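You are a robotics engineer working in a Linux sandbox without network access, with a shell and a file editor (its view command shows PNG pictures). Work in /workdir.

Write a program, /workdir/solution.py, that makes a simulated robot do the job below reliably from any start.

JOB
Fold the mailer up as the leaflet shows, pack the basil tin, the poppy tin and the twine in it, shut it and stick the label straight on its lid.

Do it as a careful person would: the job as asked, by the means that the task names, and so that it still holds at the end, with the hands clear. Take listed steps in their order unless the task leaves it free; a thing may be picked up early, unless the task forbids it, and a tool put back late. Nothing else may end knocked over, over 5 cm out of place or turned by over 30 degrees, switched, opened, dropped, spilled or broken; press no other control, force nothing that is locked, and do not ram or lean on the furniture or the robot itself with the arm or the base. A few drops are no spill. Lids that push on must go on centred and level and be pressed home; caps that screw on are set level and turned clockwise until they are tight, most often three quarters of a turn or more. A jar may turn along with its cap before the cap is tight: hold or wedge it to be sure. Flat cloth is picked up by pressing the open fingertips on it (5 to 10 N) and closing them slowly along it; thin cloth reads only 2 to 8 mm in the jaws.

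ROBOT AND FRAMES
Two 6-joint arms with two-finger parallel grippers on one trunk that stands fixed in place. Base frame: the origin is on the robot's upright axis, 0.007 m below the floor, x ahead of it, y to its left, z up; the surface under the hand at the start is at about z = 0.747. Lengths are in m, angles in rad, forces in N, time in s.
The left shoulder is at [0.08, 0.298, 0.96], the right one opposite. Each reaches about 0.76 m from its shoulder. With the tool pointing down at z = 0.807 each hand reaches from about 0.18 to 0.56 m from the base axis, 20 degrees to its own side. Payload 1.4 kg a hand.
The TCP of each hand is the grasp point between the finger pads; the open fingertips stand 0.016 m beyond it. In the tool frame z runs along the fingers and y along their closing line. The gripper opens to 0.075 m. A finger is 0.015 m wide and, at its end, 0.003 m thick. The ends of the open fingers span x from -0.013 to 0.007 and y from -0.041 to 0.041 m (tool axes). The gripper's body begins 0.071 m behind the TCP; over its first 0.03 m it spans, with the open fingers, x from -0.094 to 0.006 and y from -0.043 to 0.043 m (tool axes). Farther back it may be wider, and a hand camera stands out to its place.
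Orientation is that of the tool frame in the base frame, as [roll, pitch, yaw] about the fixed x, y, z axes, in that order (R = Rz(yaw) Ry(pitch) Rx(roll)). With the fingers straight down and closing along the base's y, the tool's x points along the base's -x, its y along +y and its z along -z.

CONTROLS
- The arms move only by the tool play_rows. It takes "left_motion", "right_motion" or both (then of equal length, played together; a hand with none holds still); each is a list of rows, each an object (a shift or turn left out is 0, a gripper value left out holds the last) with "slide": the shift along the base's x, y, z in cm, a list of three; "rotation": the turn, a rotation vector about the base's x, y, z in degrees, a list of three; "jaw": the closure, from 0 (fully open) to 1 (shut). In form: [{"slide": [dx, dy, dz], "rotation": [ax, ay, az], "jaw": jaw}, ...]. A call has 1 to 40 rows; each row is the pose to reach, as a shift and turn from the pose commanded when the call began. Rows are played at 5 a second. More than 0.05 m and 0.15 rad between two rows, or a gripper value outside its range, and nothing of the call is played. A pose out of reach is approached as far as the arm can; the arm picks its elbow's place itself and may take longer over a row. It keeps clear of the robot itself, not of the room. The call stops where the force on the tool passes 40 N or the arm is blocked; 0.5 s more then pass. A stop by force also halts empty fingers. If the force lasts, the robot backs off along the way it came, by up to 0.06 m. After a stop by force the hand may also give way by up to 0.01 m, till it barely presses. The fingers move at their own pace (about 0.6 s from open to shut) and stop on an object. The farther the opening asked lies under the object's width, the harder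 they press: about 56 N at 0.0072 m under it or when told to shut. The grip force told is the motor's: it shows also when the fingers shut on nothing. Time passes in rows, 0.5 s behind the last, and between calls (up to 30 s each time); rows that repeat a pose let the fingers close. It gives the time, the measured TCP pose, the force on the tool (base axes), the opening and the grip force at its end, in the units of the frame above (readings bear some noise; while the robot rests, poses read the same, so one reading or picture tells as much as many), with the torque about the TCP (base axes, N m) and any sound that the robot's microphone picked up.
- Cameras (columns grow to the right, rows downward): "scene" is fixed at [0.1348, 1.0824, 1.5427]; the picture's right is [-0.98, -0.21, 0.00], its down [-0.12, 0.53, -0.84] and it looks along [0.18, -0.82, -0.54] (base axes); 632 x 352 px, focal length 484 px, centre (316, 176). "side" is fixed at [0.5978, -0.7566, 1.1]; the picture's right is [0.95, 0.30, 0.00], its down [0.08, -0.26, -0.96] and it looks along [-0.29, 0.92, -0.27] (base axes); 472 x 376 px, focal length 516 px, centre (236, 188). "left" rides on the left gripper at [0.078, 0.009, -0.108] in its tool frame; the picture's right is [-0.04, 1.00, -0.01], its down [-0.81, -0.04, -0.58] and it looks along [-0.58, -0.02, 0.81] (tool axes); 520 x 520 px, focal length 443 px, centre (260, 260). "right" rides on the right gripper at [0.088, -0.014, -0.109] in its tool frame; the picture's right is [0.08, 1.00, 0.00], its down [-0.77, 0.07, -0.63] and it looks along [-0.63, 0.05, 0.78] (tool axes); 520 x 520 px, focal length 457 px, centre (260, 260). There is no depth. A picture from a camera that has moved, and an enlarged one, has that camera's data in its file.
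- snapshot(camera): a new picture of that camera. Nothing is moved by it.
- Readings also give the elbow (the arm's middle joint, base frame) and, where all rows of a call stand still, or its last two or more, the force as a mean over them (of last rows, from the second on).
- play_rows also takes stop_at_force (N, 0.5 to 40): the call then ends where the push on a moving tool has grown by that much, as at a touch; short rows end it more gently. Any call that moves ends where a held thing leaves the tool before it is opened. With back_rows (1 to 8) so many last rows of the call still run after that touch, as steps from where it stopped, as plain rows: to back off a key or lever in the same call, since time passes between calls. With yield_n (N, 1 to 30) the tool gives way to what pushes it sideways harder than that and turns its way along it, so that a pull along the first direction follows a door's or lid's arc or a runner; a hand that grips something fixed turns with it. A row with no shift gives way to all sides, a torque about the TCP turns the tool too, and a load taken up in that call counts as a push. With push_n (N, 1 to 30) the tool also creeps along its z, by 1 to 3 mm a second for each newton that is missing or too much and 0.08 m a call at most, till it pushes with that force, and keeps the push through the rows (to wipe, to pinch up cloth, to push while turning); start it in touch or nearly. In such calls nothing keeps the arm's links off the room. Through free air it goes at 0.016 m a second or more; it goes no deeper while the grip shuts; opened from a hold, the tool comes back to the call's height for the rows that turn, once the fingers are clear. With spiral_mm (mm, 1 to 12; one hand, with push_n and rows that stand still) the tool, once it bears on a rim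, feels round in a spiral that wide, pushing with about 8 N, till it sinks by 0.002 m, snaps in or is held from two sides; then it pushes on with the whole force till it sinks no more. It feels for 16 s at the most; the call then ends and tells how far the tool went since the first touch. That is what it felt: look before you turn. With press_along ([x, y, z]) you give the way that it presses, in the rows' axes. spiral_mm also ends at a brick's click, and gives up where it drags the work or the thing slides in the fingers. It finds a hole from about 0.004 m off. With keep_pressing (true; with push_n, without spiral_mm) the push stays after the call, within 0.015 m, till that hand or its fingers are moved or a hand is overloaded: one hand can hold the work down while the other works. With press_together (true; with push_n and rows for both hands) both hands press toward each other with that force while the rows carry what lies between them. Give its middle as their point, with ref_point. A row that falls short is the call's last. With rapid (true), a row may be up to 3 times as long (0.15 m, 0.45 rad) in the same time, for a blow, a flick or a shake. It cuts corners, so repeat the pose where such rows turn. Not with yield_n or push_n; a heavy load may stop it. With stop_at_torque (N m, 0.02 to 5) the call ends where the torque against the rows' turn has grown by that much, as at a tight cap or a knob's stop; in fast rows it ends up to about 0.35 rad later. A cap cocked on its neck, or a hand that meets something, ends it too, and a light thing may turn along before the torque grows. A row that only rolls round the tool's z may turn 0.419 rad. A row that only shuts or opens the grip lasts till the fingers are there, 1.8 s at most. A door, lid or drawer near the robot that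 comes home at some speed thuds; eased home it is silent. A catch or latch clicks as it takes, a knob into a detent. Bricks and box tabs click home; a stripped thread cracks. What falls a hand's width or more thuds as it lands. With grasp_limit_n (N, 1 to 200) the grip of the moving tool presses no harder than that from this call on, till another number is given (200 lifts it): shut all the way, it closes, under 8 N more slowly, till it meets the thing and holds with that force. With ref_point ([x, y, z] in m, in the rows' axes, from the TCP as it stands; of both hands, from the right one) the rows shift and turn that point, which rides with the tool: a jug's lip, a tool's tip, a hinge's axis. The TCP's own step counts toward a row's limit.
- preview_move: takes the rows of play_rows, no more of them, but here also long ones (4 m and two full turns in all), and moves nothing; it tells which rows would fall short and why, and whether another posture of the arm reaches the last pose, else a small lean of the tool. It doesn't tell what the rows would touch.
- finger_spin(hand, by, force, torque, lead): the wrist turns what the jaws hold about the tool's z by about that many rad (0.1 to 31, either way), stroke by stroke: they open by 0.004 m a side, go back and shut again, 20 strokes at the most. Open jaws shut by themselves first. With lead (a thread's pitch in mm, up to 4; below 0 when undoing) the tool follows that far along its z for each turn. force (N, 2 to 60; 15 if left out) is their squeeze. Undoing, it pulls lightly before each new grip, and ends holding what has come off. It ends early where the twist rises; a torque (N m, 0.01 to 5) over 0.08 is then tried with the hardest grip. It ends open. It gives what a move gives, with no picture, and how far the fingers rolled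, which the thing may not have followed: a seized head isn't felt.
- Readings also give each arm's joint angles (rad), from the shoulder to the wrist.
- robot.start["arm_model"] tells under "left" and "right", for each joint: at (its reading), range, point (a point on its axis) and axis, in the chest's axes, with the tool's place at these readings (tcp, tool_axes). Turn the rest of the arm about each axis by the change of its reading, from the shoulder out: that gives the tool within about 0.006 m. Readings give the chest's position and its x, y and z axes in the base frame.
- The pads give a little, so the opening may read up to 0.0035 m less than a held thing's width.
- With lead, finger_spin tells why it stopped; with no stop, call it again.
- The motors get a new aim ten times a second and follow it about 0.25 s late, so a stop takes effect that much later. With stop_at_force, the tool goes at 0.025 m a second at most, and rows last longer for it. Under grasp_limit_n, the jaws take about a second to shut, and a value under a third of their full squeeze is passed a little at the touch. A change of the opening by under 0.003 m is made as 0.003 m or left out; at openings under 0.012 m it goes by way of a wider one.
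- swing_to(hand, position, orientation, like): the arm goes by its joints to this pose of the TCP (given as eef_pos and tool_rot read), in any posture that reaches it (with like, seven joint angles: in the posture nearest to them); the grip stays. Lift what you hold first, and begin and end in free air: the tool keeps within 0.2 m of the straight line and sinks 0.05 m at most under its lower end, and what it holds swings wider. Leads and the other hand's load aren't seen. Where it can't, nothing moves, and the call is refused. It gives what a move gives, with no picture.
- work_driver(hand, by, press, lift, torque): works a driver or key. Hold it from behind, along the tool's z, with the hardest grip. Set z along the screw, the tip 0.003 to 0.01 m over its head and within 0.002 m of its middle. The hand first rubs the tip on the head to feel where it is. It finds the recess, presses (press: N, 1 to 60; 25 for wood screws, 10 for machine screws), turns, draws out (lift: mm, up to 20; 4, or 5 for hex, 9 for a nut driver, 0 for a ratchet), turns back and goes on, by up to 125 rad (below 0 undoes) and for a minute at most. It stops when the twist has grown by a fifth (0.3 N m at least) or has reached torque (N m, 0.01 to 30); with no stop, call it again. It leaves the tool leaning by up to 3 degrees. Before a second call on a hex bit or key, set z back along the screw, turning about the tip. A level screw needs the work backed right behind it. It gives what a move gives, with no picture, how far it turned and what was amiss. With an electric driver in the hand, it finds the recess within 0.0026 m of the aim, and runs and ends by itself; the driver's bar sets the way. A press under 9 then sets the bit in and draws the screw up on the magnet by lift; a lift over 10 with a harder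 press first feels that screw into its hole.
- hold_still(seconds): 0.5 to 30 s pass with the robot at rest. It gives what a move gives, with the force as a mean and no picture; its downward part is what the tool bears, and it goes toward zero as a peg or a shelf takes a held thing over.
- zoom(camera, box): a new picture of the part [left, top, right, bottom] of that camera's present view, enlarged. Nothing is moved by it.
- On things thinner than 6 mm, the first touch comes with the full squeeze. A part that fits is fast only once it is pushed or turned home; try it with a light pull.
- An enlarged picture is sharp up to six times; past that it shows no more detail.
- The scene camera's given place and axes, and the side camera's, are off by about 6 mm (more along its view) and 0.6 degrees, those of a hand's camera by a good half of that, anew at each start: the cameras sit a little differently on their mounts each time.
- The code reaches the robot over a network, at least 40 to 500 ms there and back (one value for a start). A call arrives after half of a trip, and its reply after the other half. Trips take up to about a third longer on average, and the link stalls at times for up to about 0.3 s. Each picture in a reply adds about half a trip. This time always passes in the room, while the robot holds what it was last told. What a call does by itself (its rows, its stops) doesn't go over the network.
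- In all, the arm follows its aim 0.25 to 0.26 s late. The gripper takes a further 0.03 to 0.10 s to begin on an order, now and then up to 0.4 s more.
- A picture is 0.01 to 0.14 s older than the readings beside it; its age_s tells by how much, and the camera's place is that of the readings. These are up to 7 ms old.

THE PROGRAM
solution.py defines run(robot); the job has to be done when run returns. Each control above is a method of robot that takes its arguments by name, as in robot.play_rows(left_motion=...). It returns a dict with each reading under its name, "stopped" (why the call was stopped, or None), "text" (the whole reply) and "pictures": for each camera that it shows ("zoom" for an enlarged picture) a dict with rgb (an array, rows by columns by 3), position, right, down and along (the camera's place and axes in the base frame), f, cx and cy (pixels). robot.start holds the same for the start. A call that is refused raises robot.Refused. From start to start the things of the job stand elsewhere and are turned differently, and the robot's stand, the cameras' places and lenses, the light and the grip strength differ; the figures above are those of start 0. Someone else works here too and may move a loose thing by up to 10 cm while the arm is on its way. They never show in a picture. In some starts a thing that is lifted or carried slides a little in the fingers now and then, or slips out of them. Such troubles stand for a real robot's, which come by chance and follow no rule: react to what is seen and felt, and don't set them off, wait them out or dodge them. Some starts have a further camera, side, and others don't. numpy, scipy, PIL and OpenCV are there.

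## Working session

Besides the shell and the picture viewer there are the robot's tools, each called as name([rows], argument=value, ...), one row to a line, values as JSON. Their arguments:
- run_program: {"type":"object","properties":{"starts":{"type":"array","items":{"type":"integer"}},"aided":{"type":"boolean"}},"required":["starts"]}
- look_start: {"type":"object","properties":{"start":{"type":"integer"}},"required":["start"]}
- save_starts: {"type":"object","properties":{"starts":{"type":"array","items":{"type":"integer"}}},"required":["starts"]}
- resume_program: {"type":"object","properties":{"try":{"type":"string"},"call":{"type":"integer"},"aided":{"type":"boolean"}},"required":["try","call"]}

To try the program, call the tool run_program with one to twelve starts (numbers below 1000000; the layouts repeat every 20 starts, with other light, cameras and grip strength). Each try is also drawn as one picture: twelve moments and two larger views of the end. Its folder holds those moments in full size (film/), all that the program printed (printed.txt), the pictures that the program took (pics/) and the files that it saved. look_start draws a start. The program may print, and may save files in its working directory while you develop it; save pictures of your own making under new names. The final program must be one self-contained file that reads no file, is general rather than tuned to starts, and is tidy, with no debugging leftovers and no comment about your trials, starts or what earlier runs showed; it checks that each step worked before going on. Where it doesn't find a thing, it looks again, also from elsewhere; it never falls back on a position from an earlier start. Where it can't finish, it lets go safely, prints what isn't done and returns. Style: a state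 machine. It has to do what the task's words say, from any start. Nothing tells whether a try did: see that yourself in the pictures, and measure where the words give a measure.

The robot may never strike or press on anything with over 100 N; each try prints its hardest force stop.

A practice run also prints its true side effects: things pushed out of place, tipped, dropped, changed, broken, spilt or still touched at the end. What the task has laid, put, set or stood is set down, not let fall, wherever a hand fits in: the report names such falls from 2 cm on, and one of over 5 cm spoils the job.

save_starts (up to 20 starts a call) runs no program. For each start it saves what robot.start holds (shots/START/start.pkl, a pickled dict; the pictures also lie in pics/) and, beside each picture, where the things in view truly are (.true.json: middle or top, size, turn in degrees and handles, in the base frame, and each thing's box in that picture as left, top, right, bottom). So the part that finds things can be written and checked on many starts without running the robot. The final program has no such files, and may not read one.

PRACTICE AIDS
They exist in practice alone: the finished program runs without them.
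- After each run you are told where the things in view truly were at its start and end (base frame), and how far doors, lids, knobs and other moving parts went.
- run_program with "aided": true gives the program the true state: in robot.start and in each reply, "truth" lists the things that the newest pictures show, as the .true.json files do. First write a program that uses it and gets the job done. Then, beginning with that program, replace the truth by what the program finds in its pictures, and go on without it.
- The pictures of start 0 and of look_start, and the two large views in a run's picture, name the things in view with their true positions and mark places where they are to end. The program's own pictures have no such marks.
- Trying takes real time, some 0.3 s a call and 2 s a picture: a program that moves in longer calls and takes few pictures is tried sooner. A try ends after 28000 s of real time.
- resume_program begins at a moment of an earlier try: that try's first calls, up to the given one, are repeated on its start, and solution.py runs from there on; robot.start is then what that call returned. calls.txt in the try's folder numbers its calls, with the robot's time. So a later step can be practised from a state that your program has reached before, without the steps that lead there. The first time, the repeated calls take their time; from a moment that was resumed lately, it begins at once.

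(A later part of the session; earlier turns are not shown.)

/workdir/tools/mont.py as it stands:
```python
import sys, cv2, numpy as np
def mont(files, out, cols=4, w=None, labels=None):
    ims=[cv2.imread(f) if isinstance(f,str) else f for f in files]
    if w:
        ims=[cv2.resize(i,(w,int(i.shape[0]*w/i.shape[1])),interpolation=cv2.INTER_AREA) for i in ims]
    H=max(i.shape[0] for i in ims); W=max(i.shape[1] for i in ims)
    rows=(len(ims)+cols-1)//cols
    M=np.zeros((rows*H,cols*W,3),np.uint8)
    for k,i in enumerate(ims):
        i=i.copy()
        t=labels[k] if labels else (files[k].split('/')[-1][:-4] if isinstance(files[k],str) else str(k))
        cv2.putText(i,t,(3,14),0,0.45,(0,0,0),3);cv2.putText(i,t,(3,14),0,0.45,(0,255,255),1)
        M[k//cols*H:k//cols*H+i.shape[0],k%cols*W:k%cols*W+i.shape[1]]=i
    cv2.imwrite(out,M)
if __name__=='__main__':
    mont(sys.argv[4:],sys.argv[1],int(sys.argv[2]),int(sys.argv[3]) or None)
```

View /workdir/v/a.png

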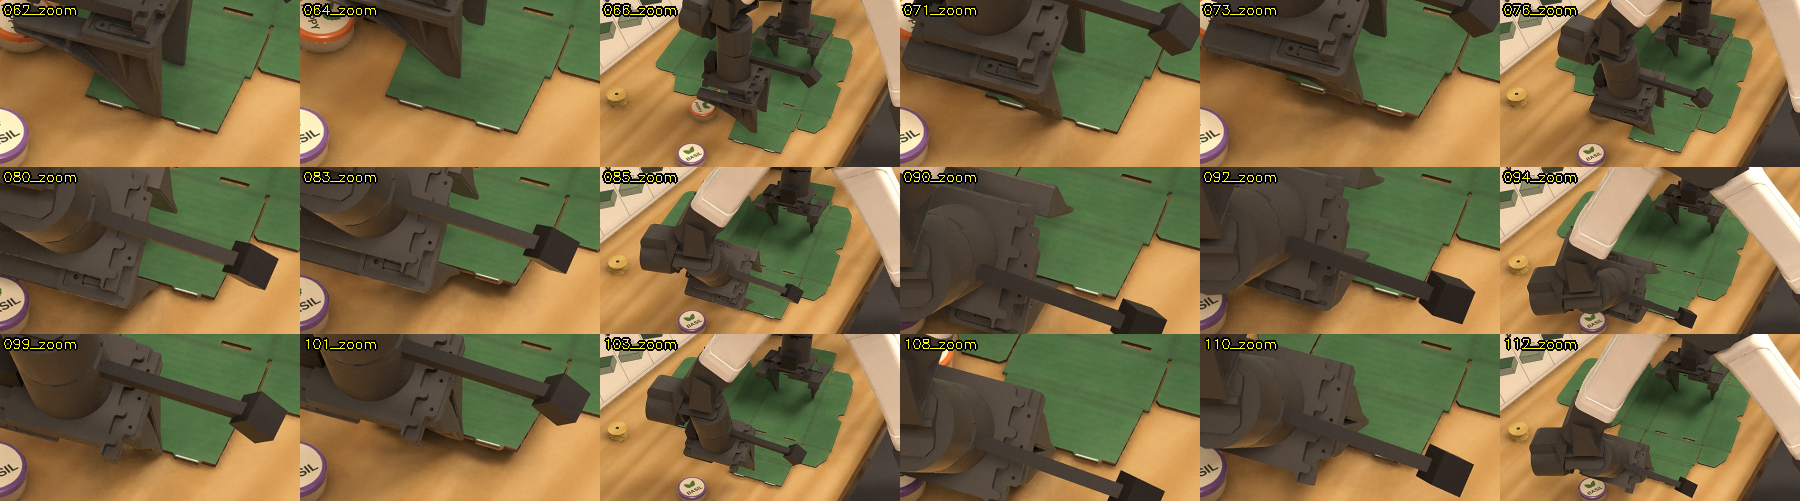

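```bash
cd /workdir && ls && wc -l src/*.py exp/*.py tools/*.py && cat src/a_kin.py src/b_model.py
```

```text
__pycache__
exp
last
mk
pics
runs
shots
solution.py
src
start0
tools
v
  140 src/a_kin.py
   82 src/b_model.py
  176 src/c_vision.py
  236 src/d_arm.py
   57 src/f_job.py
   46 exp/dev.py
   37 exp/e1.py
   14 exp/e2.py
   17 exp/e3.py
   33 tools/calfit.py
   17 tools/lens.py
   18 tools/load.py
   16 tools/mont.py
   17 tools/plot.py
   18 tools/util.py
  924 total
import cv2
import numpy as np
from scipy.spatial.transform import Rotation

X, Y, Z = np.eye(3)


# ---------------------------------------------------------------- geometry

def vec(*values):
    return np.array(values, float)


def unit(v):
    return v / np.linalg.norm(v, axis=-1, keepdims=True)


def rotvec(v):
    """Rotation matrix of a rotation vector in rad."""
    return cv2.Rodrigues(np.asarray(v, float))[0]


def rot(axis, degrees):
    return rotvec(np.radians(degrees) * np.asarray(axis))


def rot_log(R):
    return Rotation.from_matrix(R).as_rotvec()


def pose(p=(0, 0, 0), R=np.eye(3)):
    T = np.eye(4)
    T[:3, :3], T[:3, 3] = R, p
    return T


def inv(T):
    return pose(-T[:3, :3].T @ T[:3, 3], T[:3, :3].T)


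def apply(T, points):
    return np.asarray(points, float) @ T[:3, :3].T + T[:3, 3]


def nudge(v):
    """Small pose from a shift (mm) and a rotation vector (rad)."""
    return pose(v[:3], rotvec(v[3:6]))


def hinge(point, axis, degrees):
    R = rot(axis, degrees)
    return pose(point - R @ point, R)


def blend(A, B, t):
    turn = rot_log(A[:3, :3].T @ B[:3, :3])
    return pose(A[:3, 3] + t * (B[:3, 3] - A[:3, 3]), A[:3, :3] @ rotvec(t * turn))


def apart(A, B):
    """Distance (mm) and angle (rad) between two poses."""
    return np.linalg.norm(A[:3, 3] - B[:3, 3]), np.linalg.norm(rot_log(A[:3, :3].T @ B[:3, :3]))


# -------------------------------------------------------------- kinematics

class Chain:
    """Kinematics of one arm. Joints: yaw, shoulder, elbow, wrist pitch, wrist swing, roll."""

    OFFSET, UPPER, FORE, CRANK, WRIST = 20.0, 264.0, 252.24, 0.2402, 74.0
    TCP = vec(44.0, 0.0, 166.3)
    MASSES = vec(0, 1.47, 0.98, 0.47, 0.4, 0.7)
    USED = [0, 1, 3, 4, 5, 6]
    ZERO = vec(0, 0, 0, 0, np.pi / 2, 0)

    def __init__(self, model, chest):
        mirror = np.sign(model["axis"][0][2])
        self.signs = vec(mirror, 1, 1, 1, mirror, mirror)
        self.base = 1000 * (vec(*model["point"][0][:2], model["point"][1][2]) + chest)
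        ends = np.array([self.joints(end) for end in np.array(model["range"]).T])
        self.low, self.high = ends.min(0), ends.max(0)
        self.low[2] = self.CRANK + 0.15

    def joints(self, reading):
        return (np.asarray(reading)[self.USED] - self.ZERO) * self.signs

    def frames(self, q):
        """Tool pose, and a point on each joint's axis with that axis."""
        heading = rotvec(q[0] * Z)
        out, across = heading[:, 0], heading[:, 1]

        def link(length, angle):
            return length * (np.sin(angle) * out + np.cos(angle) * Z)

        shoulder = self.base + self.OFFSET * out
        elbow = shoulder + link(self.UPPER, q[1])
        wrist = elbow + link(self.FORE, q[1] + q[2] - self.CRANK)
        centre = wrist + link(self.WRIST, q[1:4].sum())
        pitched = heading @ rotvec(q[1:4].sum() * Y)
        R = pitched @ rotvec(q[4] * X) @ rotvec(q[5] * Z)
        points = np.array([self.base, shoulder, elbow, wrist, centre, centre])
        axes = np.array([Z, across, across, across, pitched[:, 0], R[:, 2]])
        return pose(centre + R @ self.TCP, R), points, axes

    def forward(self, q):
        return self.frames(q)[0]

    def jacobian(self, q):
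        T, points, axes = self.frames(q)
        return np.vstack([np.cross(axes, T[:3, 3] - points).T, axes.T])

    def load(self, q):
        """Rough torque (N m) that the arm's own weight puts on each joint."""
        T, points, axes = self.frames(q)
        centres = np.vstack([points[0], (points[1:4] + points[2:5]) / 2, points[4], points[4] + 80 * T[:3, 2]])
        levers = np.einsum("jk,jkc->jc", np.triu(np.tile(self.MASSES, (6, 1))), centres - points[:, None])
        return np.sum(np.cross(levers, -0.00981 * Z) * axes, 1)

    def inverse(self, T):
        """Elbow-up joint angles of a tool pose, or None where it is too far or too near."""
        centre = T[:3, 3] - T[:3, :3] @ self.TCP - self.base
        yaw = np.arctan2(centre[1], centre[0])
        R = rotvec(-yaw * Z) @ T[:3, :3]
        pitch = np.arctan2(R[0, 2], R[2, 2]) % (2 * np.pi)
        swing, roll = -np.arcsin(np.clip(R[1, 2], -1, 1)), np.arctan2(R[1, 0], R[1, 1])
        out = np.hypot(*centre[:2]) - self.OFFSET - self.WRIST * np.sin(pitch)
        up = centre[2] - self.WRIST * np.cos(pitch)
        cosine = (out ** 2 + up ** 2 - self.UPPER ** 2 - self.FORE ** 2) / (2 * self.UPPER * self.FORE)
        if abs(cosine) > 1:
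            return None
        bend = np.arccos(cosine)
        shoulder = np.arctan2(out, up) - np.arctan2(self.FORE * np.sin(bend), self.UPPER + self.FORE * cosine)
        elbow = bend + self.CRANK
        return vec(yaw, shoulder, elbow, pitch - shoulder - elbow, swing, roll)

    def margin(self, q):
        """How far (rad) the nearest joint stays from its stop."""
        return min((q - self.low).min(), (self.high - q).min())


# ------------------------------------------------------- the mailer's shape
# Mailer frame: origin in the middle of the floor panel, x toward the lid, y to the left; mm.

CARD = 3.0


def mirrored(half):
    return half + [(x, -y) for x, y in half[::-1] if y]


def mailer_panels():
    """Each panel's parent, a point and the axis of its crease, and its outline in the flat blank."""
    panels = {
        "floor": (None, None, None, mirrored([(-54, 103.3), (54, 103.3)])),
        "front": ("floor", -54 * X, Y, mirrored([(-97.7, 0), (-99.2, 5.5), (-103.2, 9.5), (-108.7, 11),
                                                  (-108.7, 101.6), (-54, 101.6)])),
        "back": ("floor", 54 * X, -Y, mirrored([(54, 101.6), (109.5, 101.6)])),
        "lid": ("back", 108.8 * X, -Y, mirrored([(109.5, 93.6), (214.5, 93.6)])),
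        "flap": ("lid", 213 * X, -Y, mirrored([(214.5, 88.4), (241.5, 88.4), (249.9, 86.7), (257.1, 82),
                                               (261.8, 74.8), (263.5, 66.4)])),
    }
    ear = [(57.3, 101.6), (57.3, 146.3), (62.3, 151.3), (90.8, 151.3), (105.2, 126.5), (106.8, 101.6)]
    wing = [(111.8, 93.6), (113.2, 100), (117.5, 108.5), (124, 116.5), (133, 124), (144, 131.8), (156.3, 139.3),
            (191.7, 139.3), (207.8, 93.6)]
    for side, s in (("left", 1), ("right", -1)):
        for name, parent, crease, outline in (
                ("front ear", "front", 100, [(-x, y) for x, y in ear]),
                ("back ear", "back", 100, ear),
                ("outer", "floor", 103.3, [(-55.5, 103.3), (-55.5, 159.8), (55.5, 159.8), (55.5, 103.3)]),
                ("top", side + " outer", 158.3, [(-51.5, 159.8), (-51.5, 165.1), (51.5, 165.1), (51.5, 159.8)]),
                ("inner", side + " top", 165.1, [(-51.5, 165.1), (-48.8, 219.3), (48.8, 219.3), (51.5, 165.1)]),
                ("wing", "lid", 92.3, wing)):
            panels[f"{side} {name}"] = (parent, s * crease * Y, s * X, [(x, s * y) for x, y in outline])
    return panels


PANELS = mailer_panels()


def panel_poses(folds):
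    """Pose of each panel in the mailer frame, from the fold angles in degrees."""
    poses = {}
    for name, (parent, point, axis, _) in PANELS.items():
        poses[name] = poses[parent] @ hinge(point, axis, folds.get(name, 0)) if parent else np.eye(4)
    return poses


def within(outline, points):
    """Which of the points lie inside the polygon."""
    x, y = points[..., 0], points[..., 1]
    inside = np.zeros(x.shape, bool)
    for (x0, y0), (x1, y1) in zip(outline, np.roll(outline, -1, 0)):
        if y0 != y1:
            inside ^= ((y0 > y) != (y1 > y)) & (x < x0 + (y - y0) * (x1 - x0) / (y1 - y0))
    return inside


def rim(outline, step):
    """Points along a polygon, with their outward normals."""
    points, normals = [], []
    corners = np.c_[np.array(outline, float), np.zeros(len(outline))]
    for a, b in zip(corners, np.roll(corners, -1, 0)):
        count = max(1, round(np.linalg.norm(b - a) / step))
        normal = unit(np.cross(b - a, Z))
        if within(outline, (a + b) / 2 + 0.1 * normal):
            normal = -normal
        points += [a + (b - a) * (k + 0.5) / count for k in range(count)]
        normals += [normal] * count
    return np.array(points), np.array(normals)


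def cut_edges(step):
    """Points along the blank's cut edges, their outward normals and their panels."""
    parts = []
    for name, panel in PANELS.items():
        points, normals = rim(panel[3], step)
        joined = np.any([within(other[3], points + reach * normals)
                         for other in PANELS.values() for reach in (0.5, 3)], axis=0)
        parts.append((points[~joined], normals[~joined], np.full((~joined).sum(), name)))
    return [np.concatenate(column) for column in zip(*parts)]
```

```bash
cd /workdir && cat src/c_vision.py src/d_arm.py
```

```text
# ------------------------------------------------------------------ vision
from scipy.spatial import cKDTree


class Picture:
    def __init__(self, data, card_green=0.3):
        self.card_green = card_green
        self.rgb = np.asarray(data["rgb"], np.uint8)
        axes = Rotation.from_matrix(np.array([data["right"], data["down"], data["along"]]).T).as_matrix()
        self.told = pose(1000 * np.asarray(data["position"]), axes)
        self.pose = self.told
        self.f, self.centre = data["f"], vec(data["cx"], data["cy"]) - 0.5
        self.size = vec(*self.rgb.shape[1::-1])

    def project(self, points, camera=None):
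        local = apply(inv(self.pose if camera is None else camera), points)
        return self.centre + self.f * local[..., :2] / np.maximum(local[..., 2:], 5.0)

    def rays(self, pixels):
        flat = (np.asarray(pixels, float) - self.centre) / self.f
        return np.concatenate([flat, np.ones_like(flat[..., :1])], -1) @ self.pose[:3, :3].T

    def on_level(self, pixels, height):
        rays = self.rays(pixels)
        return self.pose[:3, 3] + rays * (height - self.pose[2, 3]) / np.minimum(rays[..., 2:], -1e-3)

    def holds(self, pixels, border=2):
        return np.all((pixels > border) & (pixels < self.size - 1 - border), axis=-1)

    def smooth(self, sigma):
        return cv2.GaussianBlur(self.rgb.astype(np.float32), (0, 0), sigma)


def sample(image, pixels):
    """Interpolated values of an image on a two-dimensional array of pixels."""
    pixels = np.clip(pixels, -1e4, 1e4).astype(np.float32)
    return cv2.remap(image, pixels[..., 0], pixels[..., 1], cv2.INTER_LINEAR, borderMode=cv2.BORDER_REPLICATE)


def greenness(rgb):
    return np.log((rgb[..., 1] + 8) / (rgb[..., 0] + 8))


def card_mask(picture):
    green = greenness(picture.smooth(1.2)) > picture.card_green - 0.19
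    return cv2.morphologyEx(green.astype(np.uint8), cv2.MORPH_OPEN, np.ones((3, 3), np.uint8))


def peak_offsets(scores, index):
    """Sub-sample place of the given peak in each row."""
    index = np.clip(index, 1, scores.shape[1] - 2)
    a, b, c = (scores[np.arange(len(index)), index + k] for k in (-1, 0, 1))
    return index + np.clip(0.5 * (a - c) / np.minimum(a - 2 * b + c, -1e-6), -1, 1)


def card_outline(picture):
    """Pixels where card borders on the lighter table, with the outward normals."""
    mask = card_mask(picture)
    contours = [c[:, 0].astype(float) for c in cv2.findContours(mask, cv2.RETR_EXTERNAL, cv2.CHAIN_APPROX_NONE)[0]
                if cv2.contourArea(c) > 150]
    if not contours:
        return np.zeros((0, 2)), np.zeros((0, 2))
    along = np.concatenate([np.roll(c, -4, 0) - np.roll(c, 4, 0) for c in contours])[::3]
    pixels = np.concatenate(contours)[::3]
    normals = unit(along[:, ::-1] * (-1, 1) + 1e-9)
    steps = np.arange(-4, 10.1, 0.5)
    red = sample(picture.smooth(0.7)[..., 0], pixels[:, None] + steps[:, None] * normals[:, None])
    rise = np.gradient(red, axis=1)
    best = rise[:, :-5].argmax(1)
    found = pixels + normals * (steps[0] + 0.5 * peak_offsets(rise, best))[:, None]
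    lighter = red[np.arange(len(best)), best + 5] > 1.3 * red[:, :3].mean(1) + 10
    keep = lighter & picture.holds(pixels, 5) & picture.holds(found, 4)
    return found[keep], normals[keep]


BLANK_RIM = cut_edges(1.0)


def match_blank(picture, outline, camera, reach):
    """Pairs outline pixels with points of the flat blank; the camera's pose is in the mailer frame."""
    pixels, normals = outline
    points, outward, _ = BLANK_RIM
    facing = np.sum((camera[:3, 3] - points) * outward, 1) > 0
    points = points + np.where(facing, -CARD / 2, CARD / 2)[:, None] * Z
    at = picture.project(points, camera)
    along = picture.project(points + np.cross(Z, outward), camera) - at
    across = unit(along[:, ::-1] * (-1, 1) + 1e-9)
    gap, index = cKDTree(np.c_[at, 1.5 * reach * across]).query(np.c_[pixels, 1.5 * reach * normals])
    keep = gap < reach
    return points[index[keep]], pixels[keep], across[index[keep]]


def gauss_newton(misfit, x, spread, rounds, soft=1.0):
    """Robust least squares with a prior of the given spread about zero. Gives the values and their covariance."""
    x = np.array(x, float)
    for _ in range(rounds):
        r = misfit(x)
        J = np.array([(misfit(x + 1e-3 * step) - r) / 1e-3 for step in np.diag(spread)]).T
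        weighted = J.T / (1 + (r / soft) ** 2)
        information = weighted @ J + np.eye(len(x))
        x -= spread * np.linalg.solve(information, weighted @ r + x / spread)
    return x, np.linalg.inv(information) * np.outer(spread, spread)


def sight_blank(picture, guess, shift=15.0, turn=0.06):
    """The camera's pose in the mailer frame and the matches that bear it out, from a picture of the flat blank."""
    outline = card_outline(picture)
    if len(outline[0]) < 30:
        return None
    x, spread = np.zeros(6), np.repeat([shift, turn], 3)
    for reach in (90, 70, 50, 35, 25, 15, 10, 6, 4):
        points, pixels, normals = match_blank(picture, outline, guess @ nudge(x), reach)
        if len(points) < 30:
            return None
        x, covariance = gauss_newton(
            lambda v: np.sum((picture.project(points, guess @ nudge(v)) - pixels) * normals, 1) / (reach / 4),
            x, spread, 2, 0.7)
    return guess @ nudge(x), covariance, (points, pixels, normals), len(points) / len(outline[0])


def on_blank(points):
    return np.any([within(panel[3], points) for panel in PANELS.values()], axis=0)


def card_green_at(picture, mailer):
    """How green this camera shows the card, from where the flat blank is expected."""
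    grid = np.stack(np.meshgrid(np.arange(-100, 260, 6.0), np.arange(-210, 210, 6.0), 0.0), -1).reshape(-1, 3)
    pixels = picture.project(apply(mailer, grid[on_blank(grid)]))
    pixels = pixels[picture.holds(pixels)]
    return np.percentile(sample(greenness(picture.smooth(1.5)), pixels[None]), 75) if len(pixels) else 0.3


def find_blank(picture, height):
    """Rough pose of the flat blank on the table, and how well it matches (0 to 1)."""
    cell = 5.0
    ys, xs = np.meshgrid(np.arange(-800, 800, cell), np.arange(-150, 1100, cell))
    pixels = picture.project(np.stack([xs, ys, np.full_like(xs, height)], -1))
    green = sample(greenness(picture.smooth(1.0)), pixels)
    v, u = np.meshgrid(*[np.arange(-290, 291, cell)] * 2)
    best = (-1.0, None)
    for yaw in range(-48, 49, 3):
        shape = on_blank(np.stack([u, v, 0 * u], -1) @ rot(Z, yaw))
        around = cv2.dilate(shape.astype(np.uint8), np.ones((11, 11), np.uint8)).astype(bool)
        kernel = (shape / shape.sum() - (around & ~shape) / (around & ~shape).sum()).astype(np.float32)
        _, score, _, (column, row) = cv2.minMaxLoc(cv2.matchTemplate(green, kernel, cv2.TM_CCORR))
        if score > best[0]:
            best = (score, pose((xs[row, 0] + 290, ys[0, column] + 290, height), rot(Z, yaw)))
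    return best[1], best[0]


def finger_edges(picture, mount, gap):
    """Points on the fingers' outer edges and ends (tip frame), the pixels where they show, and the normals there."""
    points, outward = [], []
    for s in (1, -1):
        for z in np.r_[-3:-26:-2, -31:-56:-3]:
            points.append((6.5, s * (gap / 2 + np.interp(-z, (0, 27.3, 69), (1.6, 6.45, 23.7))), z))
            outward.append((0, s, 0.18 if z > -27 else 0.41))
        points += [(6.5, s * (gap / 2 + 0.6), 0)] * 3
        outward += [(0, 0, 1)] * 3
    points, outward = np.array(points), np.array(outward)
    at = picture.project(points, mount)
    along = picture.project(points + np.cross(X, outward), mount) - at
    normals = unit(along[:, ::-1] * (-1, 1))
    green = picture.smooth(0.8)[..., 1]
    shifts = np.stack(np.meshgrid(*[np.arange(-28, 29.0)] * 2), -1).reshape(-1, 1, 2)
    for finger in np.split(np.arange(len(at)), 2 if gap > 10 else 1):
        rise = np.log(sample(green, at[finger] + shifts + 2 * normals[finger]) + 8) - np.log(
            sample(green, at[finger] + shifts - 2 * normals[finger]) + 8)
        at[finger] += shifts[np.tanh(rise / 0.4).sum(1).argmax()]
    steps = np.arange(-4, 4.1, 0.5)
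    rise = np.gradient(sample(green, at[:, None] + steps[:, None] * normals[:, None]), axis=1)
    found = at + normals * (steps[0] + 0.5 * peak_offsets(rise, rise.argmax(1)))[:, None]
    keep = (rise.max(1) > 2) & picture.holds(found, 6)
    return points[keep], found[keep], normals[keep]


# -------------------------------------------------------------------- arms

OPEN = 75.0
TIP = pose(16 * Z)


class Trouble(Exception):
    """A step did not work."""


def pointing(fingers, camera):
    """Hand orientation from the way the fingers point and the side on which the camera stands out."""
    z = unit(np.asarray(fingers, float))
    y = unit(np.cross(z, camera))
    return np.array([np.cross(y, z), y, z]).T


class Arm:
    """One arm: what it was told, what it reads, and where its fingertips truly are."""

    # Errors of the readings: base pose, joint zeros, sag per torque, joint scale, camera mount, lens.
    BASE, ZERO, SAG, SCALE, MOUNT, LENS = (slice(6 * k, 6 * k + 6) for k in range(6))
    SPREAD = np.r_[15, 15, 15, 0.015, 0.015, 0.02, 0.01, 0.02, 0.02, 0.05, 0.03, 0.06,
                   1e-6, 0.001, 0.001, 0.01, 0.008, 1e-6, [0.005] * 6, 3, 3, 3, [0.005] * 3, 0.008, 0.004, 0.004]
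    PLAY = vec(3.5, 2.0, 1.2, 1.1, 2.2, 1.3) / 1000
    STIFFNESS = vec(80, 80, 80, 10, 10, 10)
    push, turned = np.zeros(3), None
    MIDDLE = vec(0, 0.8, 1.5, 0.6, 0, 0)

    def __init__(self, side, start):
        self.side, self.sign = side, 1 if side == "left" else -1
        self.chain = Chain(start["arm_model"][side], np.array(start["chest position"]))
        self.errors = np.zeros(len(self.SPREAD))
        self.friction, self.bias = vec(6.5, 27, 16, 18, 17, 15) / 1000, vec(0, -4.5, -1.5, 0, 0, 0) / 1000
        self.aim = self.read_pose(start)
        self.way, self.gap_aim = np.zeros(6), 1000 * start[side + "_finger_gap"]
        self.mount, self.sights, self.fingers = None, [], []
        self.update(start)
        self.goal = self.tip

    def read_pose(self, reply):
        turn = Rotation.from_euler("xyz", reply[self.side + "_tool_rot"]).as_matrix()
        return pose(1000 * np.array(reply[self.side + "_eef_pos"]), turn)

    def update(self, reply):
        self.read = self.read_pose(reply)
        self.q = self.chain.joints(reply[self.side + "_joint angles"])
        finer, aimed = self.chain.inverse(self.read), self.chain.inverse(self.aim)
        if finer is not None and np.abs(finer - self.q).max() < 0.01:
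            self.q = finer
        self.lag = np.zeros(6) if aimed is None else aimed - self.q
        self.slack = np.clip((self.lag - self.bias) / self.friction, -1, 1)
        self.gap = 1000 * reply[self.side + "_finger_gap"]
        self.force = np.array(reply[self.side + "_ft_force"])

    def joint_errors(self, q, slack, errors):
        return (errors[self.ZERO] + errors[self.SAG] * self.chain.load(q) + errors[self.SCALE] * (q - self.MIDDLE)
                - self.PLAY * slack)

    def tip_at(self, q, slack, errors):
        true = self.chain.forward(q + self.joint_errors(q, slack, errors))
        return self.base_error(errors) @ true @ TIP

    def base_error(self, errors):
        return pose(self.chain.base) @ nudge(errors[self.BASE]) @ pose(-self.chain.base)

    @property
    def tip(self):
        return self.tip_at(self.q, self.slack, self.errors)

    def joints_for(self, tip):
        """The readings at which the fingertips truly stand at this pose."""
        true = self.chain.inverse(inv(self.base_error(self.errors)) @ tip @ inv(TIP))
        if true is None:
            return None
        return true - self.joint_errors(true - self.errors[self.ZERO], 0, self.errors)

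    def margin(self, tip):
        q = self.joints_for(tip)
        return -1.0 if q is None else self.chain.margin(q)

    def drag(self, q):
        """How far each moving joint trails its aim."""
        return self.friction + vec(0, 0.002 * (abs(self.chain.load(q)[1]) - 9), 0, 0, 0, 0)

    def lead(self, q, way, push):
        """The aim that brings the joints to q against their friction and play, with the fingertips pushing."""
        J = self.chain.jacobian(q)
        torque = J.T @ np.r_[push, np.cross(TIP[2, 3] * J[3:, 5], push)] / 1000
        return q + way * (self.drag(q) + self.PLAY) + self.bias + torque / self.STIFFNESS

    def place_camera(self, picture):
        """Corrects a picture's pose and lens by what is known of this arm's errors."""
        self.mount = inv(self.read @ TIP) @ picture.told
        picture.pose = self.tip @ self.mount @ nudge(self.errors[self.MOUNT])
        self.lens = picture.f, picture.centre
        zoom, *shift = self.errors[self.LENS]
        picture.f, picture.centre = picture.f * (1 + zoom), picture.centre + picture.f * np.array(shift)

    def pixel_misfit(self, matches, camera, errors):
        points, pixels, normals = matches
        local, (zoom, *shift), (f, centre) = apply(inv(camera), points), errors[self.LENS], self.lens
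        return np.sum((centre + f * ((1 + zoom) * local[:, :2] / local[:, 2:] + shift) - pixels) * normals, 1)

    def add_sight(self, matches, camera):
        """Keeps matches between known points and pixels, allowing for a little unmodelled error at each pose."""
        matches = [column[::len(column) // 100 + 1] for column in matches]
        r = self.pixel_misfit(matches, camera, self.errors)
        J = np.array([self.pixel_misfit(matches, camera @ nudge(v), self.errors) - r
                      for v in np.diag(np.repeat([0.5, 0.0015], 3))]).T
        noise = np.diag(0.7 ** 2 + 2 * r ** 2) + J @ J.T
        self.sights.append((self.q, self.slack, matches, np.linalg.inv(np.linalg.cholesky(noise))))

    def calibrate(self):
        def misfit(errors):
            mount = self.mount @ nudge(errors[self.MOUNT])
            return np.concatenate(
                [self.pixel_misfit(matches, mount, errors) for matches in self.fingers]
                + [white @ self.pixel_misfit(matches, self.tip_at(q, slack, errors) @ mount, errors)
                   for q, slack, matches, white in self.sights])

        self.errors, _ = gauss_newton(misfit, self.errors, self.SPREAD, 2, 50)
        self.errors, _ = gauss_newton(misfit, self.errors, self.SPREAD, 1, 3)
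        self.goal = self.tip


class Body:
    """Both arms and the cameras."""

    def __init__(self, robot):
        self.robot = robot
        self.left, self.right = self.arms = Arm("left", robot.start), Arm("right", robot.start)
        self.card_green = {"left": 0.3, "right": 0.3, "scene": 0.3}
        self.scene_error = np.eye(4)
        self.scene_view = Picture(robot.snapshot(camera="scene")["pictures"]["scene"])
        self.heard = ""

    def note(self, reply):
        for arm in self.arms:
            arm.update(reply)
        self.heard += str(reply.get("sound", ""))
        self.reply = reply

    def play(self, aims, **options):
        """Plays lists of (joint aim, gap), one for each arm that moves, as rows."""
        rows = [{arm: (arm.aim, arm.gap_aim) for arm in aims}]
        for step in zip(*aims.values()):
            last = rows[-1]
            ends = {arm: (arm.chain.forward(np.clip(q, arm.chain.low + 0.01, arm.chain.high - 0.01)), gap)
                    for arm, (q, gap) in zip(aims, step)}
            parts = 1 + int(max(max(np.divide(apart(last[arm][0], ends[arm][0]), (49, 0.147))) for arm in aims))
            rows += [{arm: (blend(last[arm][0], end, (k + 1) / parts), gap) for arm, (end, gap) in ends.items()}
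                     for k in range(parts)]
        for first in range(1, len(rows), 40):
            chunk = rows[first:first + 40]
            motions = {arm.side + "_motion": [
                {"slide": ((T[:3, 3] - arm.aim[:3, 3]) / 10).tolist(),
                 "rotation": np.degrees(rot_log(T[:3, :3] @ arm.aim[:3, :3].T)).tolist(),
                 "jaw": float(np.clip(1 - gap / OPEN, 0, 1))} for T, gap in (row[arm] for row in chunk)] for arm in aims}
            reply = self.robot.play_rows(**motions, **options)
            for arm in aims:
                arm.aim, arm.gap_aim = chunk[-1][arm]
            if reply["stopped"]:
                for arm in aims:
                    arm.aim = arm.read_pose(reply)
            self.note(reply)
            if reply["stopped"]:
                for arm in aims:
                    arm.goal = arm.tip
                raise Trouble(f"a move was stopped: {reply['stopped']}")

    def move(self, paths, speed=60.0, **options):
        """Moves one or both arms in step. A waypoint gives any of: fingertip pose, gap, force to push with."""
        aims = {arm: [] for arm in paths}
        last = {arm: [arm.gap_aim, arm.push, arm.goal] for arm in paths}
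        turned = {arm: arm.q - arm.PLAY * arm.slack if arm.turned is None else arm.turned for arm in paths}
        ways = {arm: arm.way for arm in paths}
        for step in zip(*paths.values()):
            ends, count = {arm: list(last[arm]) for arm in paths}, 1
            for arm, waypoint in zip(paths, step):
                for part in waypoint if isinstance(waypoint, tuple) else [waypoint]:
                    ends[arm][np.ndim(part)] = part
                (gap0, push0, T0), (gap, push, T) = last[arm], ends[arm]
                change = (*apart(T0, T), abs(gap - gap0), np.linalg.norm(push - push0))
                count = max(count, 1 + int(max(change / vec(speed / 5, min(0.13, speed / 500), 20, speed / 20))))
            for arm in paths:
                (gap0, push0, T0), (gap, push, T) = last[arm], ends[arm]
                for t in np.arange(1, count + 1) / count:
                    q = arm.joints_for(blend(T0, T, t))
                    if q is None or arm.chain.margin(q) < -0.12:
                        raise Trouble(f"the {arm.side} arm can't reach {T[:3, 3].round()} {q}")
                    moved = np.abs(q - turned[arm]) > 0.002
                    ways[arm] = np.where(moved, np.sign(q - turned[arm]), ways[arm])
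                    turned[arm] = np.where(moved, q, turned[arm])
                    aims[arm].append((arm.lead(q, ways[arm], push0 + t * (push - push0)), gap0 + t * (gap - gap0)))
            last = ends
        for arm in paths:
            (_, arm.push, arm.goal), arm.way, arm.turned = last[arm], ways[arm], turned[arm]
        self.play(aims, **options)

    def settle(self, *arms, tolerance=1.2, tries=3):
        """Takes out what friction left of the last move; for hands in free air."""
        for _ in range(tries):
            aims = {}
            for arm in arms:
                if apart(arm.tip, arm.goal)[0] > tolerance:
                    q = arm.joints_for(arm.goal)
                    short = q - (arm.q - arm.PLAY * arm.slack)
                    back = short * arm.way < -0.003
                    arm.way = np.where(back, -arm.way, arm.way)
                    aims[arm] = [(np.where(back, arm.lead(q, arm.way, arm.push), arm.q + arm.lag + short), arm.gap_aim)] * 2
            if not aims:
                return
            self.play(aims)

    def look(self, arm):
        data = self.robot.snapshot(camera=arm.side)["pictures"][arm.side]
        picture = Picture(data, self.card_green[arm.side])
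        arm.place_camera(picture)
        return picture

    def overview(self, points=None):
        """A picture from the scene camera, enlarged about the given points."""
        self.scene_view.pose = self.scene_view.told @ self.scene_error
        if points is None:
            data = self.robot.snapshot(camera="scene")["pictures"]["scene"]
        else:
            pixels = self.scene_view.project(points)
            low = np.clip(pixels.min(0) - 4, 0, self.scene_view.size - 30)
            high = np.clip(pixels.max(0) + 4, low + 30, self.scene_view.size)
            data = self.robot.zoom(camera="scene", box=[int(v) for v in (*low, *high)])["pictures"]["zoom"]
        picture = Picture(data, self.card_green["scene"])
        picture.pose = picture.told @ self.scene_error
        return picture
```

```bash
cd /workdir && cat src/f_job.py exp/dev.py exp/e2.py exp/e3.py mk last tools/load.py
```

```text
# --------------------------------------------------------------------- job

class Job(Body):
    def rest_pose(self, arm):
        return pose((230, arm.sign * 430, 1000), pointing(-Z, (-1, -0.6 * arm.sign, 0)))

    def find_mailer(self):
        self.move({arm: [(self.rest_pose(arm), OPEN)] for arm in self.arms}, 200)
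        self.mailer, score = find_blank(self.overview(), 742.0)
        picture = self.overview(apply(self.mailer, 1.15 * BLANK_RIM[0]))
        picture.card_green = self.card_green["scene"] = card_green_at(picture, self.mailer)
        camera, _, (points, pixels, normals), share = sight_blank(picture, inv(self.mailer) @ picture.pose, 30, 0.03)

        def level(v):
            return self.mailer @ pose(v[:3], rotvec(v[3] * Z))

        def misfit(v):
            return np.sum((picture.project(apply(level(v), points), picture.told @ nudge(v[4:])) - pixels) * normals, 1)

        spread = np.r_[50, 50, 15, 0.2, [4] * 3, [0.007] * 3]
        v, _ = gauss_newton(misfit, np.zeros(10), spread, 3, 100)
        v, _ = gauss_newton(misfit, v, spread, 3)
        print('scene',score,share,len(points),v,np.median(abs(misfit(v))))
        self.mailer, self.scene_error = level(v), nudge(v[4:])

    def calibrate(self):
        # tip position in the mailer frame, the lean of the fingers (ahead, inward), the camera's bearing, gap
        views = [((60, 60, 190), 0, 0, 0, OPEN), ((40, 90, 120), 0, 0, 0, 0), ((30, 130, 80), 0, 45, -70, 0),
                 ((60, 130, 70), 10, 35, 40, OPEN), ((0, 120, 70), 0, 0, 60, 0), ((-40, 110, 60), 0, 0, -90, 0),
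                 ((-40, 40, 70), 25, 20, -40, 0), ((130, 100, 80), 35, 10, -20, 0), ((150, 90, 90), 0, 15, -120, 0),
                 ((40, 110, 80), -25, 35, -120, 0)]
        for arm in self.arms:
            s = arm.sign
            for (x, y, z), ahead, inward, bearing, gap in views:
                fingers = (np.tan(np.radians(ahead)), -s * np.tan(np.radians(inward)), -1)
                tip = self.mailer @ pose((x, s * y, z), pointing(fingers, rot(Z, s * bearing) @ -X))
                if min(arm.margin(blend(arm.goal, tip, t)) for t in (0.25, 0.5, 0.75, 1)) < 0.03:
                    print('skip',x,y,z)
                    continue
                self.move({arm: [(tip, gap), gap, gap, gap]}, 200)
                picture = self.look(arm)
                if not arm.sights:
                    picture.card_green = self.card_green[arm.side] = card_green_at(picture, self.mailer)
                if len(arm.fingers) < 4:
                    arm.fingers.append(finger_edges(picture, arm.mount @ nudge(arm.errors[arm.MOUNT]), gap))
                sight = sight_blank(picture, inv(self.mailer) @ picture.pose)
                before = arm.tip
                if sight and sight[3] > 0.5:
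                    points, pixels, normals = sight[2]
                    arm.add_sight((apply(self.mailer, points), pixels, normals), self.mailer @ sight[0])
                    arm.calibrate()
                print(arm.side, 'reach', (before - tip)[:3, 3], 'change', (arm.tip - before)[:3, 3], 'left',
                      sight and ((self.mailer @ sight[0] @ inv(arm.mount @ nudge(arm.errors[arm.MOUNT])) - arm.tip)[:3, 3], round(sight[3], 2)))
            print(arm.errors / arm.SPREAD)
            self.move({arm: [pose(100 * Z) @ arm.goal, self.rest_pose(arm)]}, 200)


import pickle, os, time
np.set_printoptions(precision=1,suppress=True,linewidth=200)
class Spy:
    """development wrapper: counts calls, keeps truth, saves states"""
    def __init__(s,robot): s.r=robot; s.start=robot.start; s.Refused=robot.Refused; s.n=0; s.truth=None; s.t=0
    def __getattr__(s,name):
        def f(**k):
            r=getattr(s.r,name)(**k); s.n+=1; s.t=r.get('time',s.t)
            if r.get('truth'): s.truth=r['truth']
            if name=='play_rows':
                extra=[l for l in r['text'].split('\n') if not l.startswith(('time','left_','right_','chest','left joints','right joints'))]
                if extra: print('  [%d]'%s.n,extra)
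            return r
        return f
def save(job,tag):
    r=job.robot; job.robot=None
    pickle.dump((job.__dict__,r.n),open(f'state_{tag}.pkl','wb')); job.robot=r; print('SAVED',tag,'call',r.n,'t',r.t)
def restore(robot,path):
    d,n=pickle.load(open(path,'rb')); job=Job.__new__(Job); job.__dict__.update(d); job.robot=robot; robot.n=n; return job
import sys
for _c in (Arm,Chain,Picture)+((Mailer,) if 'Mailer' in globals() else ()):
    _c.__module__='__main__'; setattr(sys.modules['__main__'],_c.__name__,_c)
def truth(job,tag=''):
    T=job.robot.truth or []; o=''
    for t in T:
        if t['name']=='mailer': o+=f"M{np.array(t['centre'])*1000} {t['yaw']+90:.0f} tilt {t['tilt']} | "
    o+=' '.join(sorted(''.join(w[0] for w in t['name'].split()[1:]).upper()+'=%.0f'%t['now'] for t in T if 'now' in t))
    print(tag,'[%d]'%job.robot.n,o)
def shot(job,tag='',box=(130,230,130),cam=None):
    M=job.mailer if isinstance(job.mailer,np.ndarray) else job.mailer.pose
    if cam is not None: job.look(cam)
    else: job.overview(apply(M,[(x*box[0],y*box[1],z*box[2]) for x in(-1,1) for y in(-1,1) for z in(0,1)]))
    truth(job,tag)
def peek(job,cam,P,w):
    if not hasattr(job,'_pk'): job._pk={}
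    if cam not in job._pk: job._pk[cam]=Picture(job.robot.snapshot(camera=cam)['pictures'][cam])
    M=job.mailer if isinstance(job.mailer,np.ndarray) else job.mailer.pose
    p=job._pk[cam]; P=apply(M,P); u=p.project(P); h=w*p.f/np.linalg.norm(P-p.pose[:3,3])/2
    job.robot.zoom(camera=cam,box=[int(v) for v in (*np.clip(u-h,0,p.size-10),*np.clip(u+h,10,p.size))])
def reflat(job):
    p=job.overview(apply(job.mailer,1.1*BLANK_RIM[0])); o=card_outline(p); v=np.zeros(3)
    lv=lambda v: job.mailer@pose((v[0],v[1],0),rotvec(v[2]*Z))
    for reach in (30,15,8,4):
        P,uv,n=match_blank(p,o,inv(lv(v))@p.pose,reach)
        v,_=gauss_newton(lambda v:np.sum((p.project(apply(lv(v),P))-uv)*n,1)/(reach/4),v,vec(20,20,.2),2,0.5)
    job.mailer=lv(v)
def run(robot):
    job=Job(Spy(robot)); job.find_mailer(); print(job.mailer[:3,3]); job.calibrate(); save(job,'cal')
    rng=np.random.default_rng(1); log=[]
    for arm in job.arms:
        s=arm.sign; R=pointing(-Z,-X)
        for k in range(8):
            T=job.mailer@pose((rng.uniform(-40,40),s*rng.uniform(20,80),rng.uniform(20,60)),R)
            job.move({arm:[T]},200 if k==0 else 50); o=[(arm.tip-T)[:3,3]]
            for i in range(3): job.settle(arm,tries=1,tolerance=0.7); o.append((arm.tip-T)[:3,3])
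            print(*o)
        job.move({arm:[job.mailer@pose((0,s*50,20),R)]})
        for z in (8,4,2,0,-2,-4,-8,-12,-4,0,4,8):
            job.move({arm:[job.mailer@pose((0,s*50,z),R)]},20); print(z,(inv(job.mailer)@arm.tip)[:3,3],arm.force,arm.lag*1000)
        job.move({arm:[pose(100*Z)@arm.goal,job.rest_pose(arm)]},200)
def run(robot):
    job=restore(Spy(robot),'/workdir/runs/007_start14/state_cal.pkl'); L,R=job.arms
    M=job.mailer@pose(1.7*Z)
    def P(p,f,c,off=0): return M@pose(p,pointing(f,c))@pose((0,-off,0))
    F=lambda *f: M[:3,:3]@vec(*f)
    fr=(0,0.2,-1)
    job.move({R:[(P((0,-40,120),fr,-Y),75),P((0,-40,20),fr,-Y)],L:[(P((0,225,120),-Z,-X),0),P((0,225,30),-Z,-X)]},150)
    job.move({R:[P((0,-40,1.5),fr,-Y),-12*Z]},30)
    for tilt,gap,off in ((0,50,25),(20,50,25),(40,50,25),(55,50,25),(25,0,-1.5),(45,0,-1.5)):
        f=(0,-np.tan(np.radians(tilt)),-1)
        def st(tag):
            print(tilt,gap,tag,apply(inv(M)@L.tip,(0,off,0)),L.force,end=' ')
        job.move({L:[(P((0,223,25),f,-X,off),gap),P((0,223,10),f,-X,off)]},100)
        job.move({L:[P((0,223,-1.5),f,-X,off),-2*Z]},30); st('down')
        job.move({L:[(P((0,219,-1.5),f,-X,off),F(0,-5,-2))],R:[F(0,3,-12)]},20); st('push'); peek(job,'scene',(0,215,10),120)
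        job.move({L:[(P((0,218,14),f,-X,off),F(0,-4,-0.5))]},20); st('lift'); peek(job,'scene',(0,215,10),120); print(); truth(job)
        job.move({L:[(P((0,235,14),f,-X,off),0*Z),P((0,235,40),f,-X,off)],R:[-12*Z]*2},60); reflat(job); M=job.mailer@pose(1.7*Z); truth(job)
#!/bin/bash
cd /workdir; cat src/*.py exp/dev.py exp/$1.py > solution.py; python3 -m py_compile solution.py; date
#!/bin/bash
# last COLS WIDTH [pattern] [run]: montage of a run's pictures
cd /workdir; R=${4:-$(ls -d runs/* | tail -1)}; date; echo $R
python3 tools/mont.py v/a.png $1 $2 $(ls $R/pics/*.png | grep -v /000_ | grep -E "${3:-zoom}")
import glob,sys,pickle,json,os
sys.path.insert(0,'/workdir/tools')
for f in sorted(glob.glob('/workdir/src/*.py')): exec(compile(open(f).read(),f,'exec'))
from plot import plot,grid
from mont import mont
np.set_printoptions(precision=2,suppress=True,linewidth=200)
def rd(r,h): return pose(np.array(r[h+'_eef_pos'])*1000,Rotation.from_euler('xyz',r[h+'_tool_rot']).as_matrix())
TN={'front wall':'front','back wall':'back','lid':'lid'}
for s in('left','right'): TN.update({s+' front ear':s+' front ear',s+' back ear':s+' back ear',s+' outer wall':s+' outer',s+' wall top':s+' top',s+' inner wall':s+' inner',s+' lid wing':s+' wing'})
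def true_flat(truth):
    C={'mailer':(0,0),'mailer front wall':(-81.3,0),'mailer back wall':(81.7,0),'mailer lid':(161.5,0)}
    for n,s in(('left',1),('right',-1)):
        for k,v in{'front ear':(-80.2,123.5),'back ear':(80.1,123.5),'inner wall':(0,192.2),'outer wall':(0,131),'wall top':(0,161.9),'lid wing':(162.2,112.1)}.items(): C[f'mailer {n} {k}']=(v[0],s*v[1])
    A=np.array([C[t['name']] for t in truth if t['name'] in C]); B=1000*np.array([t['centre'] for t in truth if t['name'] in C])
    a=(A-A.mean(0))@[1,1j]; b=(B-B.mean(0))[:,:2]@[1,1j]; R=rotvec(np.angle((b*a.conj()).sum())*Z)
    return pose(B.mean(0)-R@np.r_[A.mean(0),0],R)
def loadpic(f):
    p=json.load(open(f[:-4]+'.json')); p['rgb']=cv2.imread(f)[:,:,::-1].copy(); return Picture(p)
```

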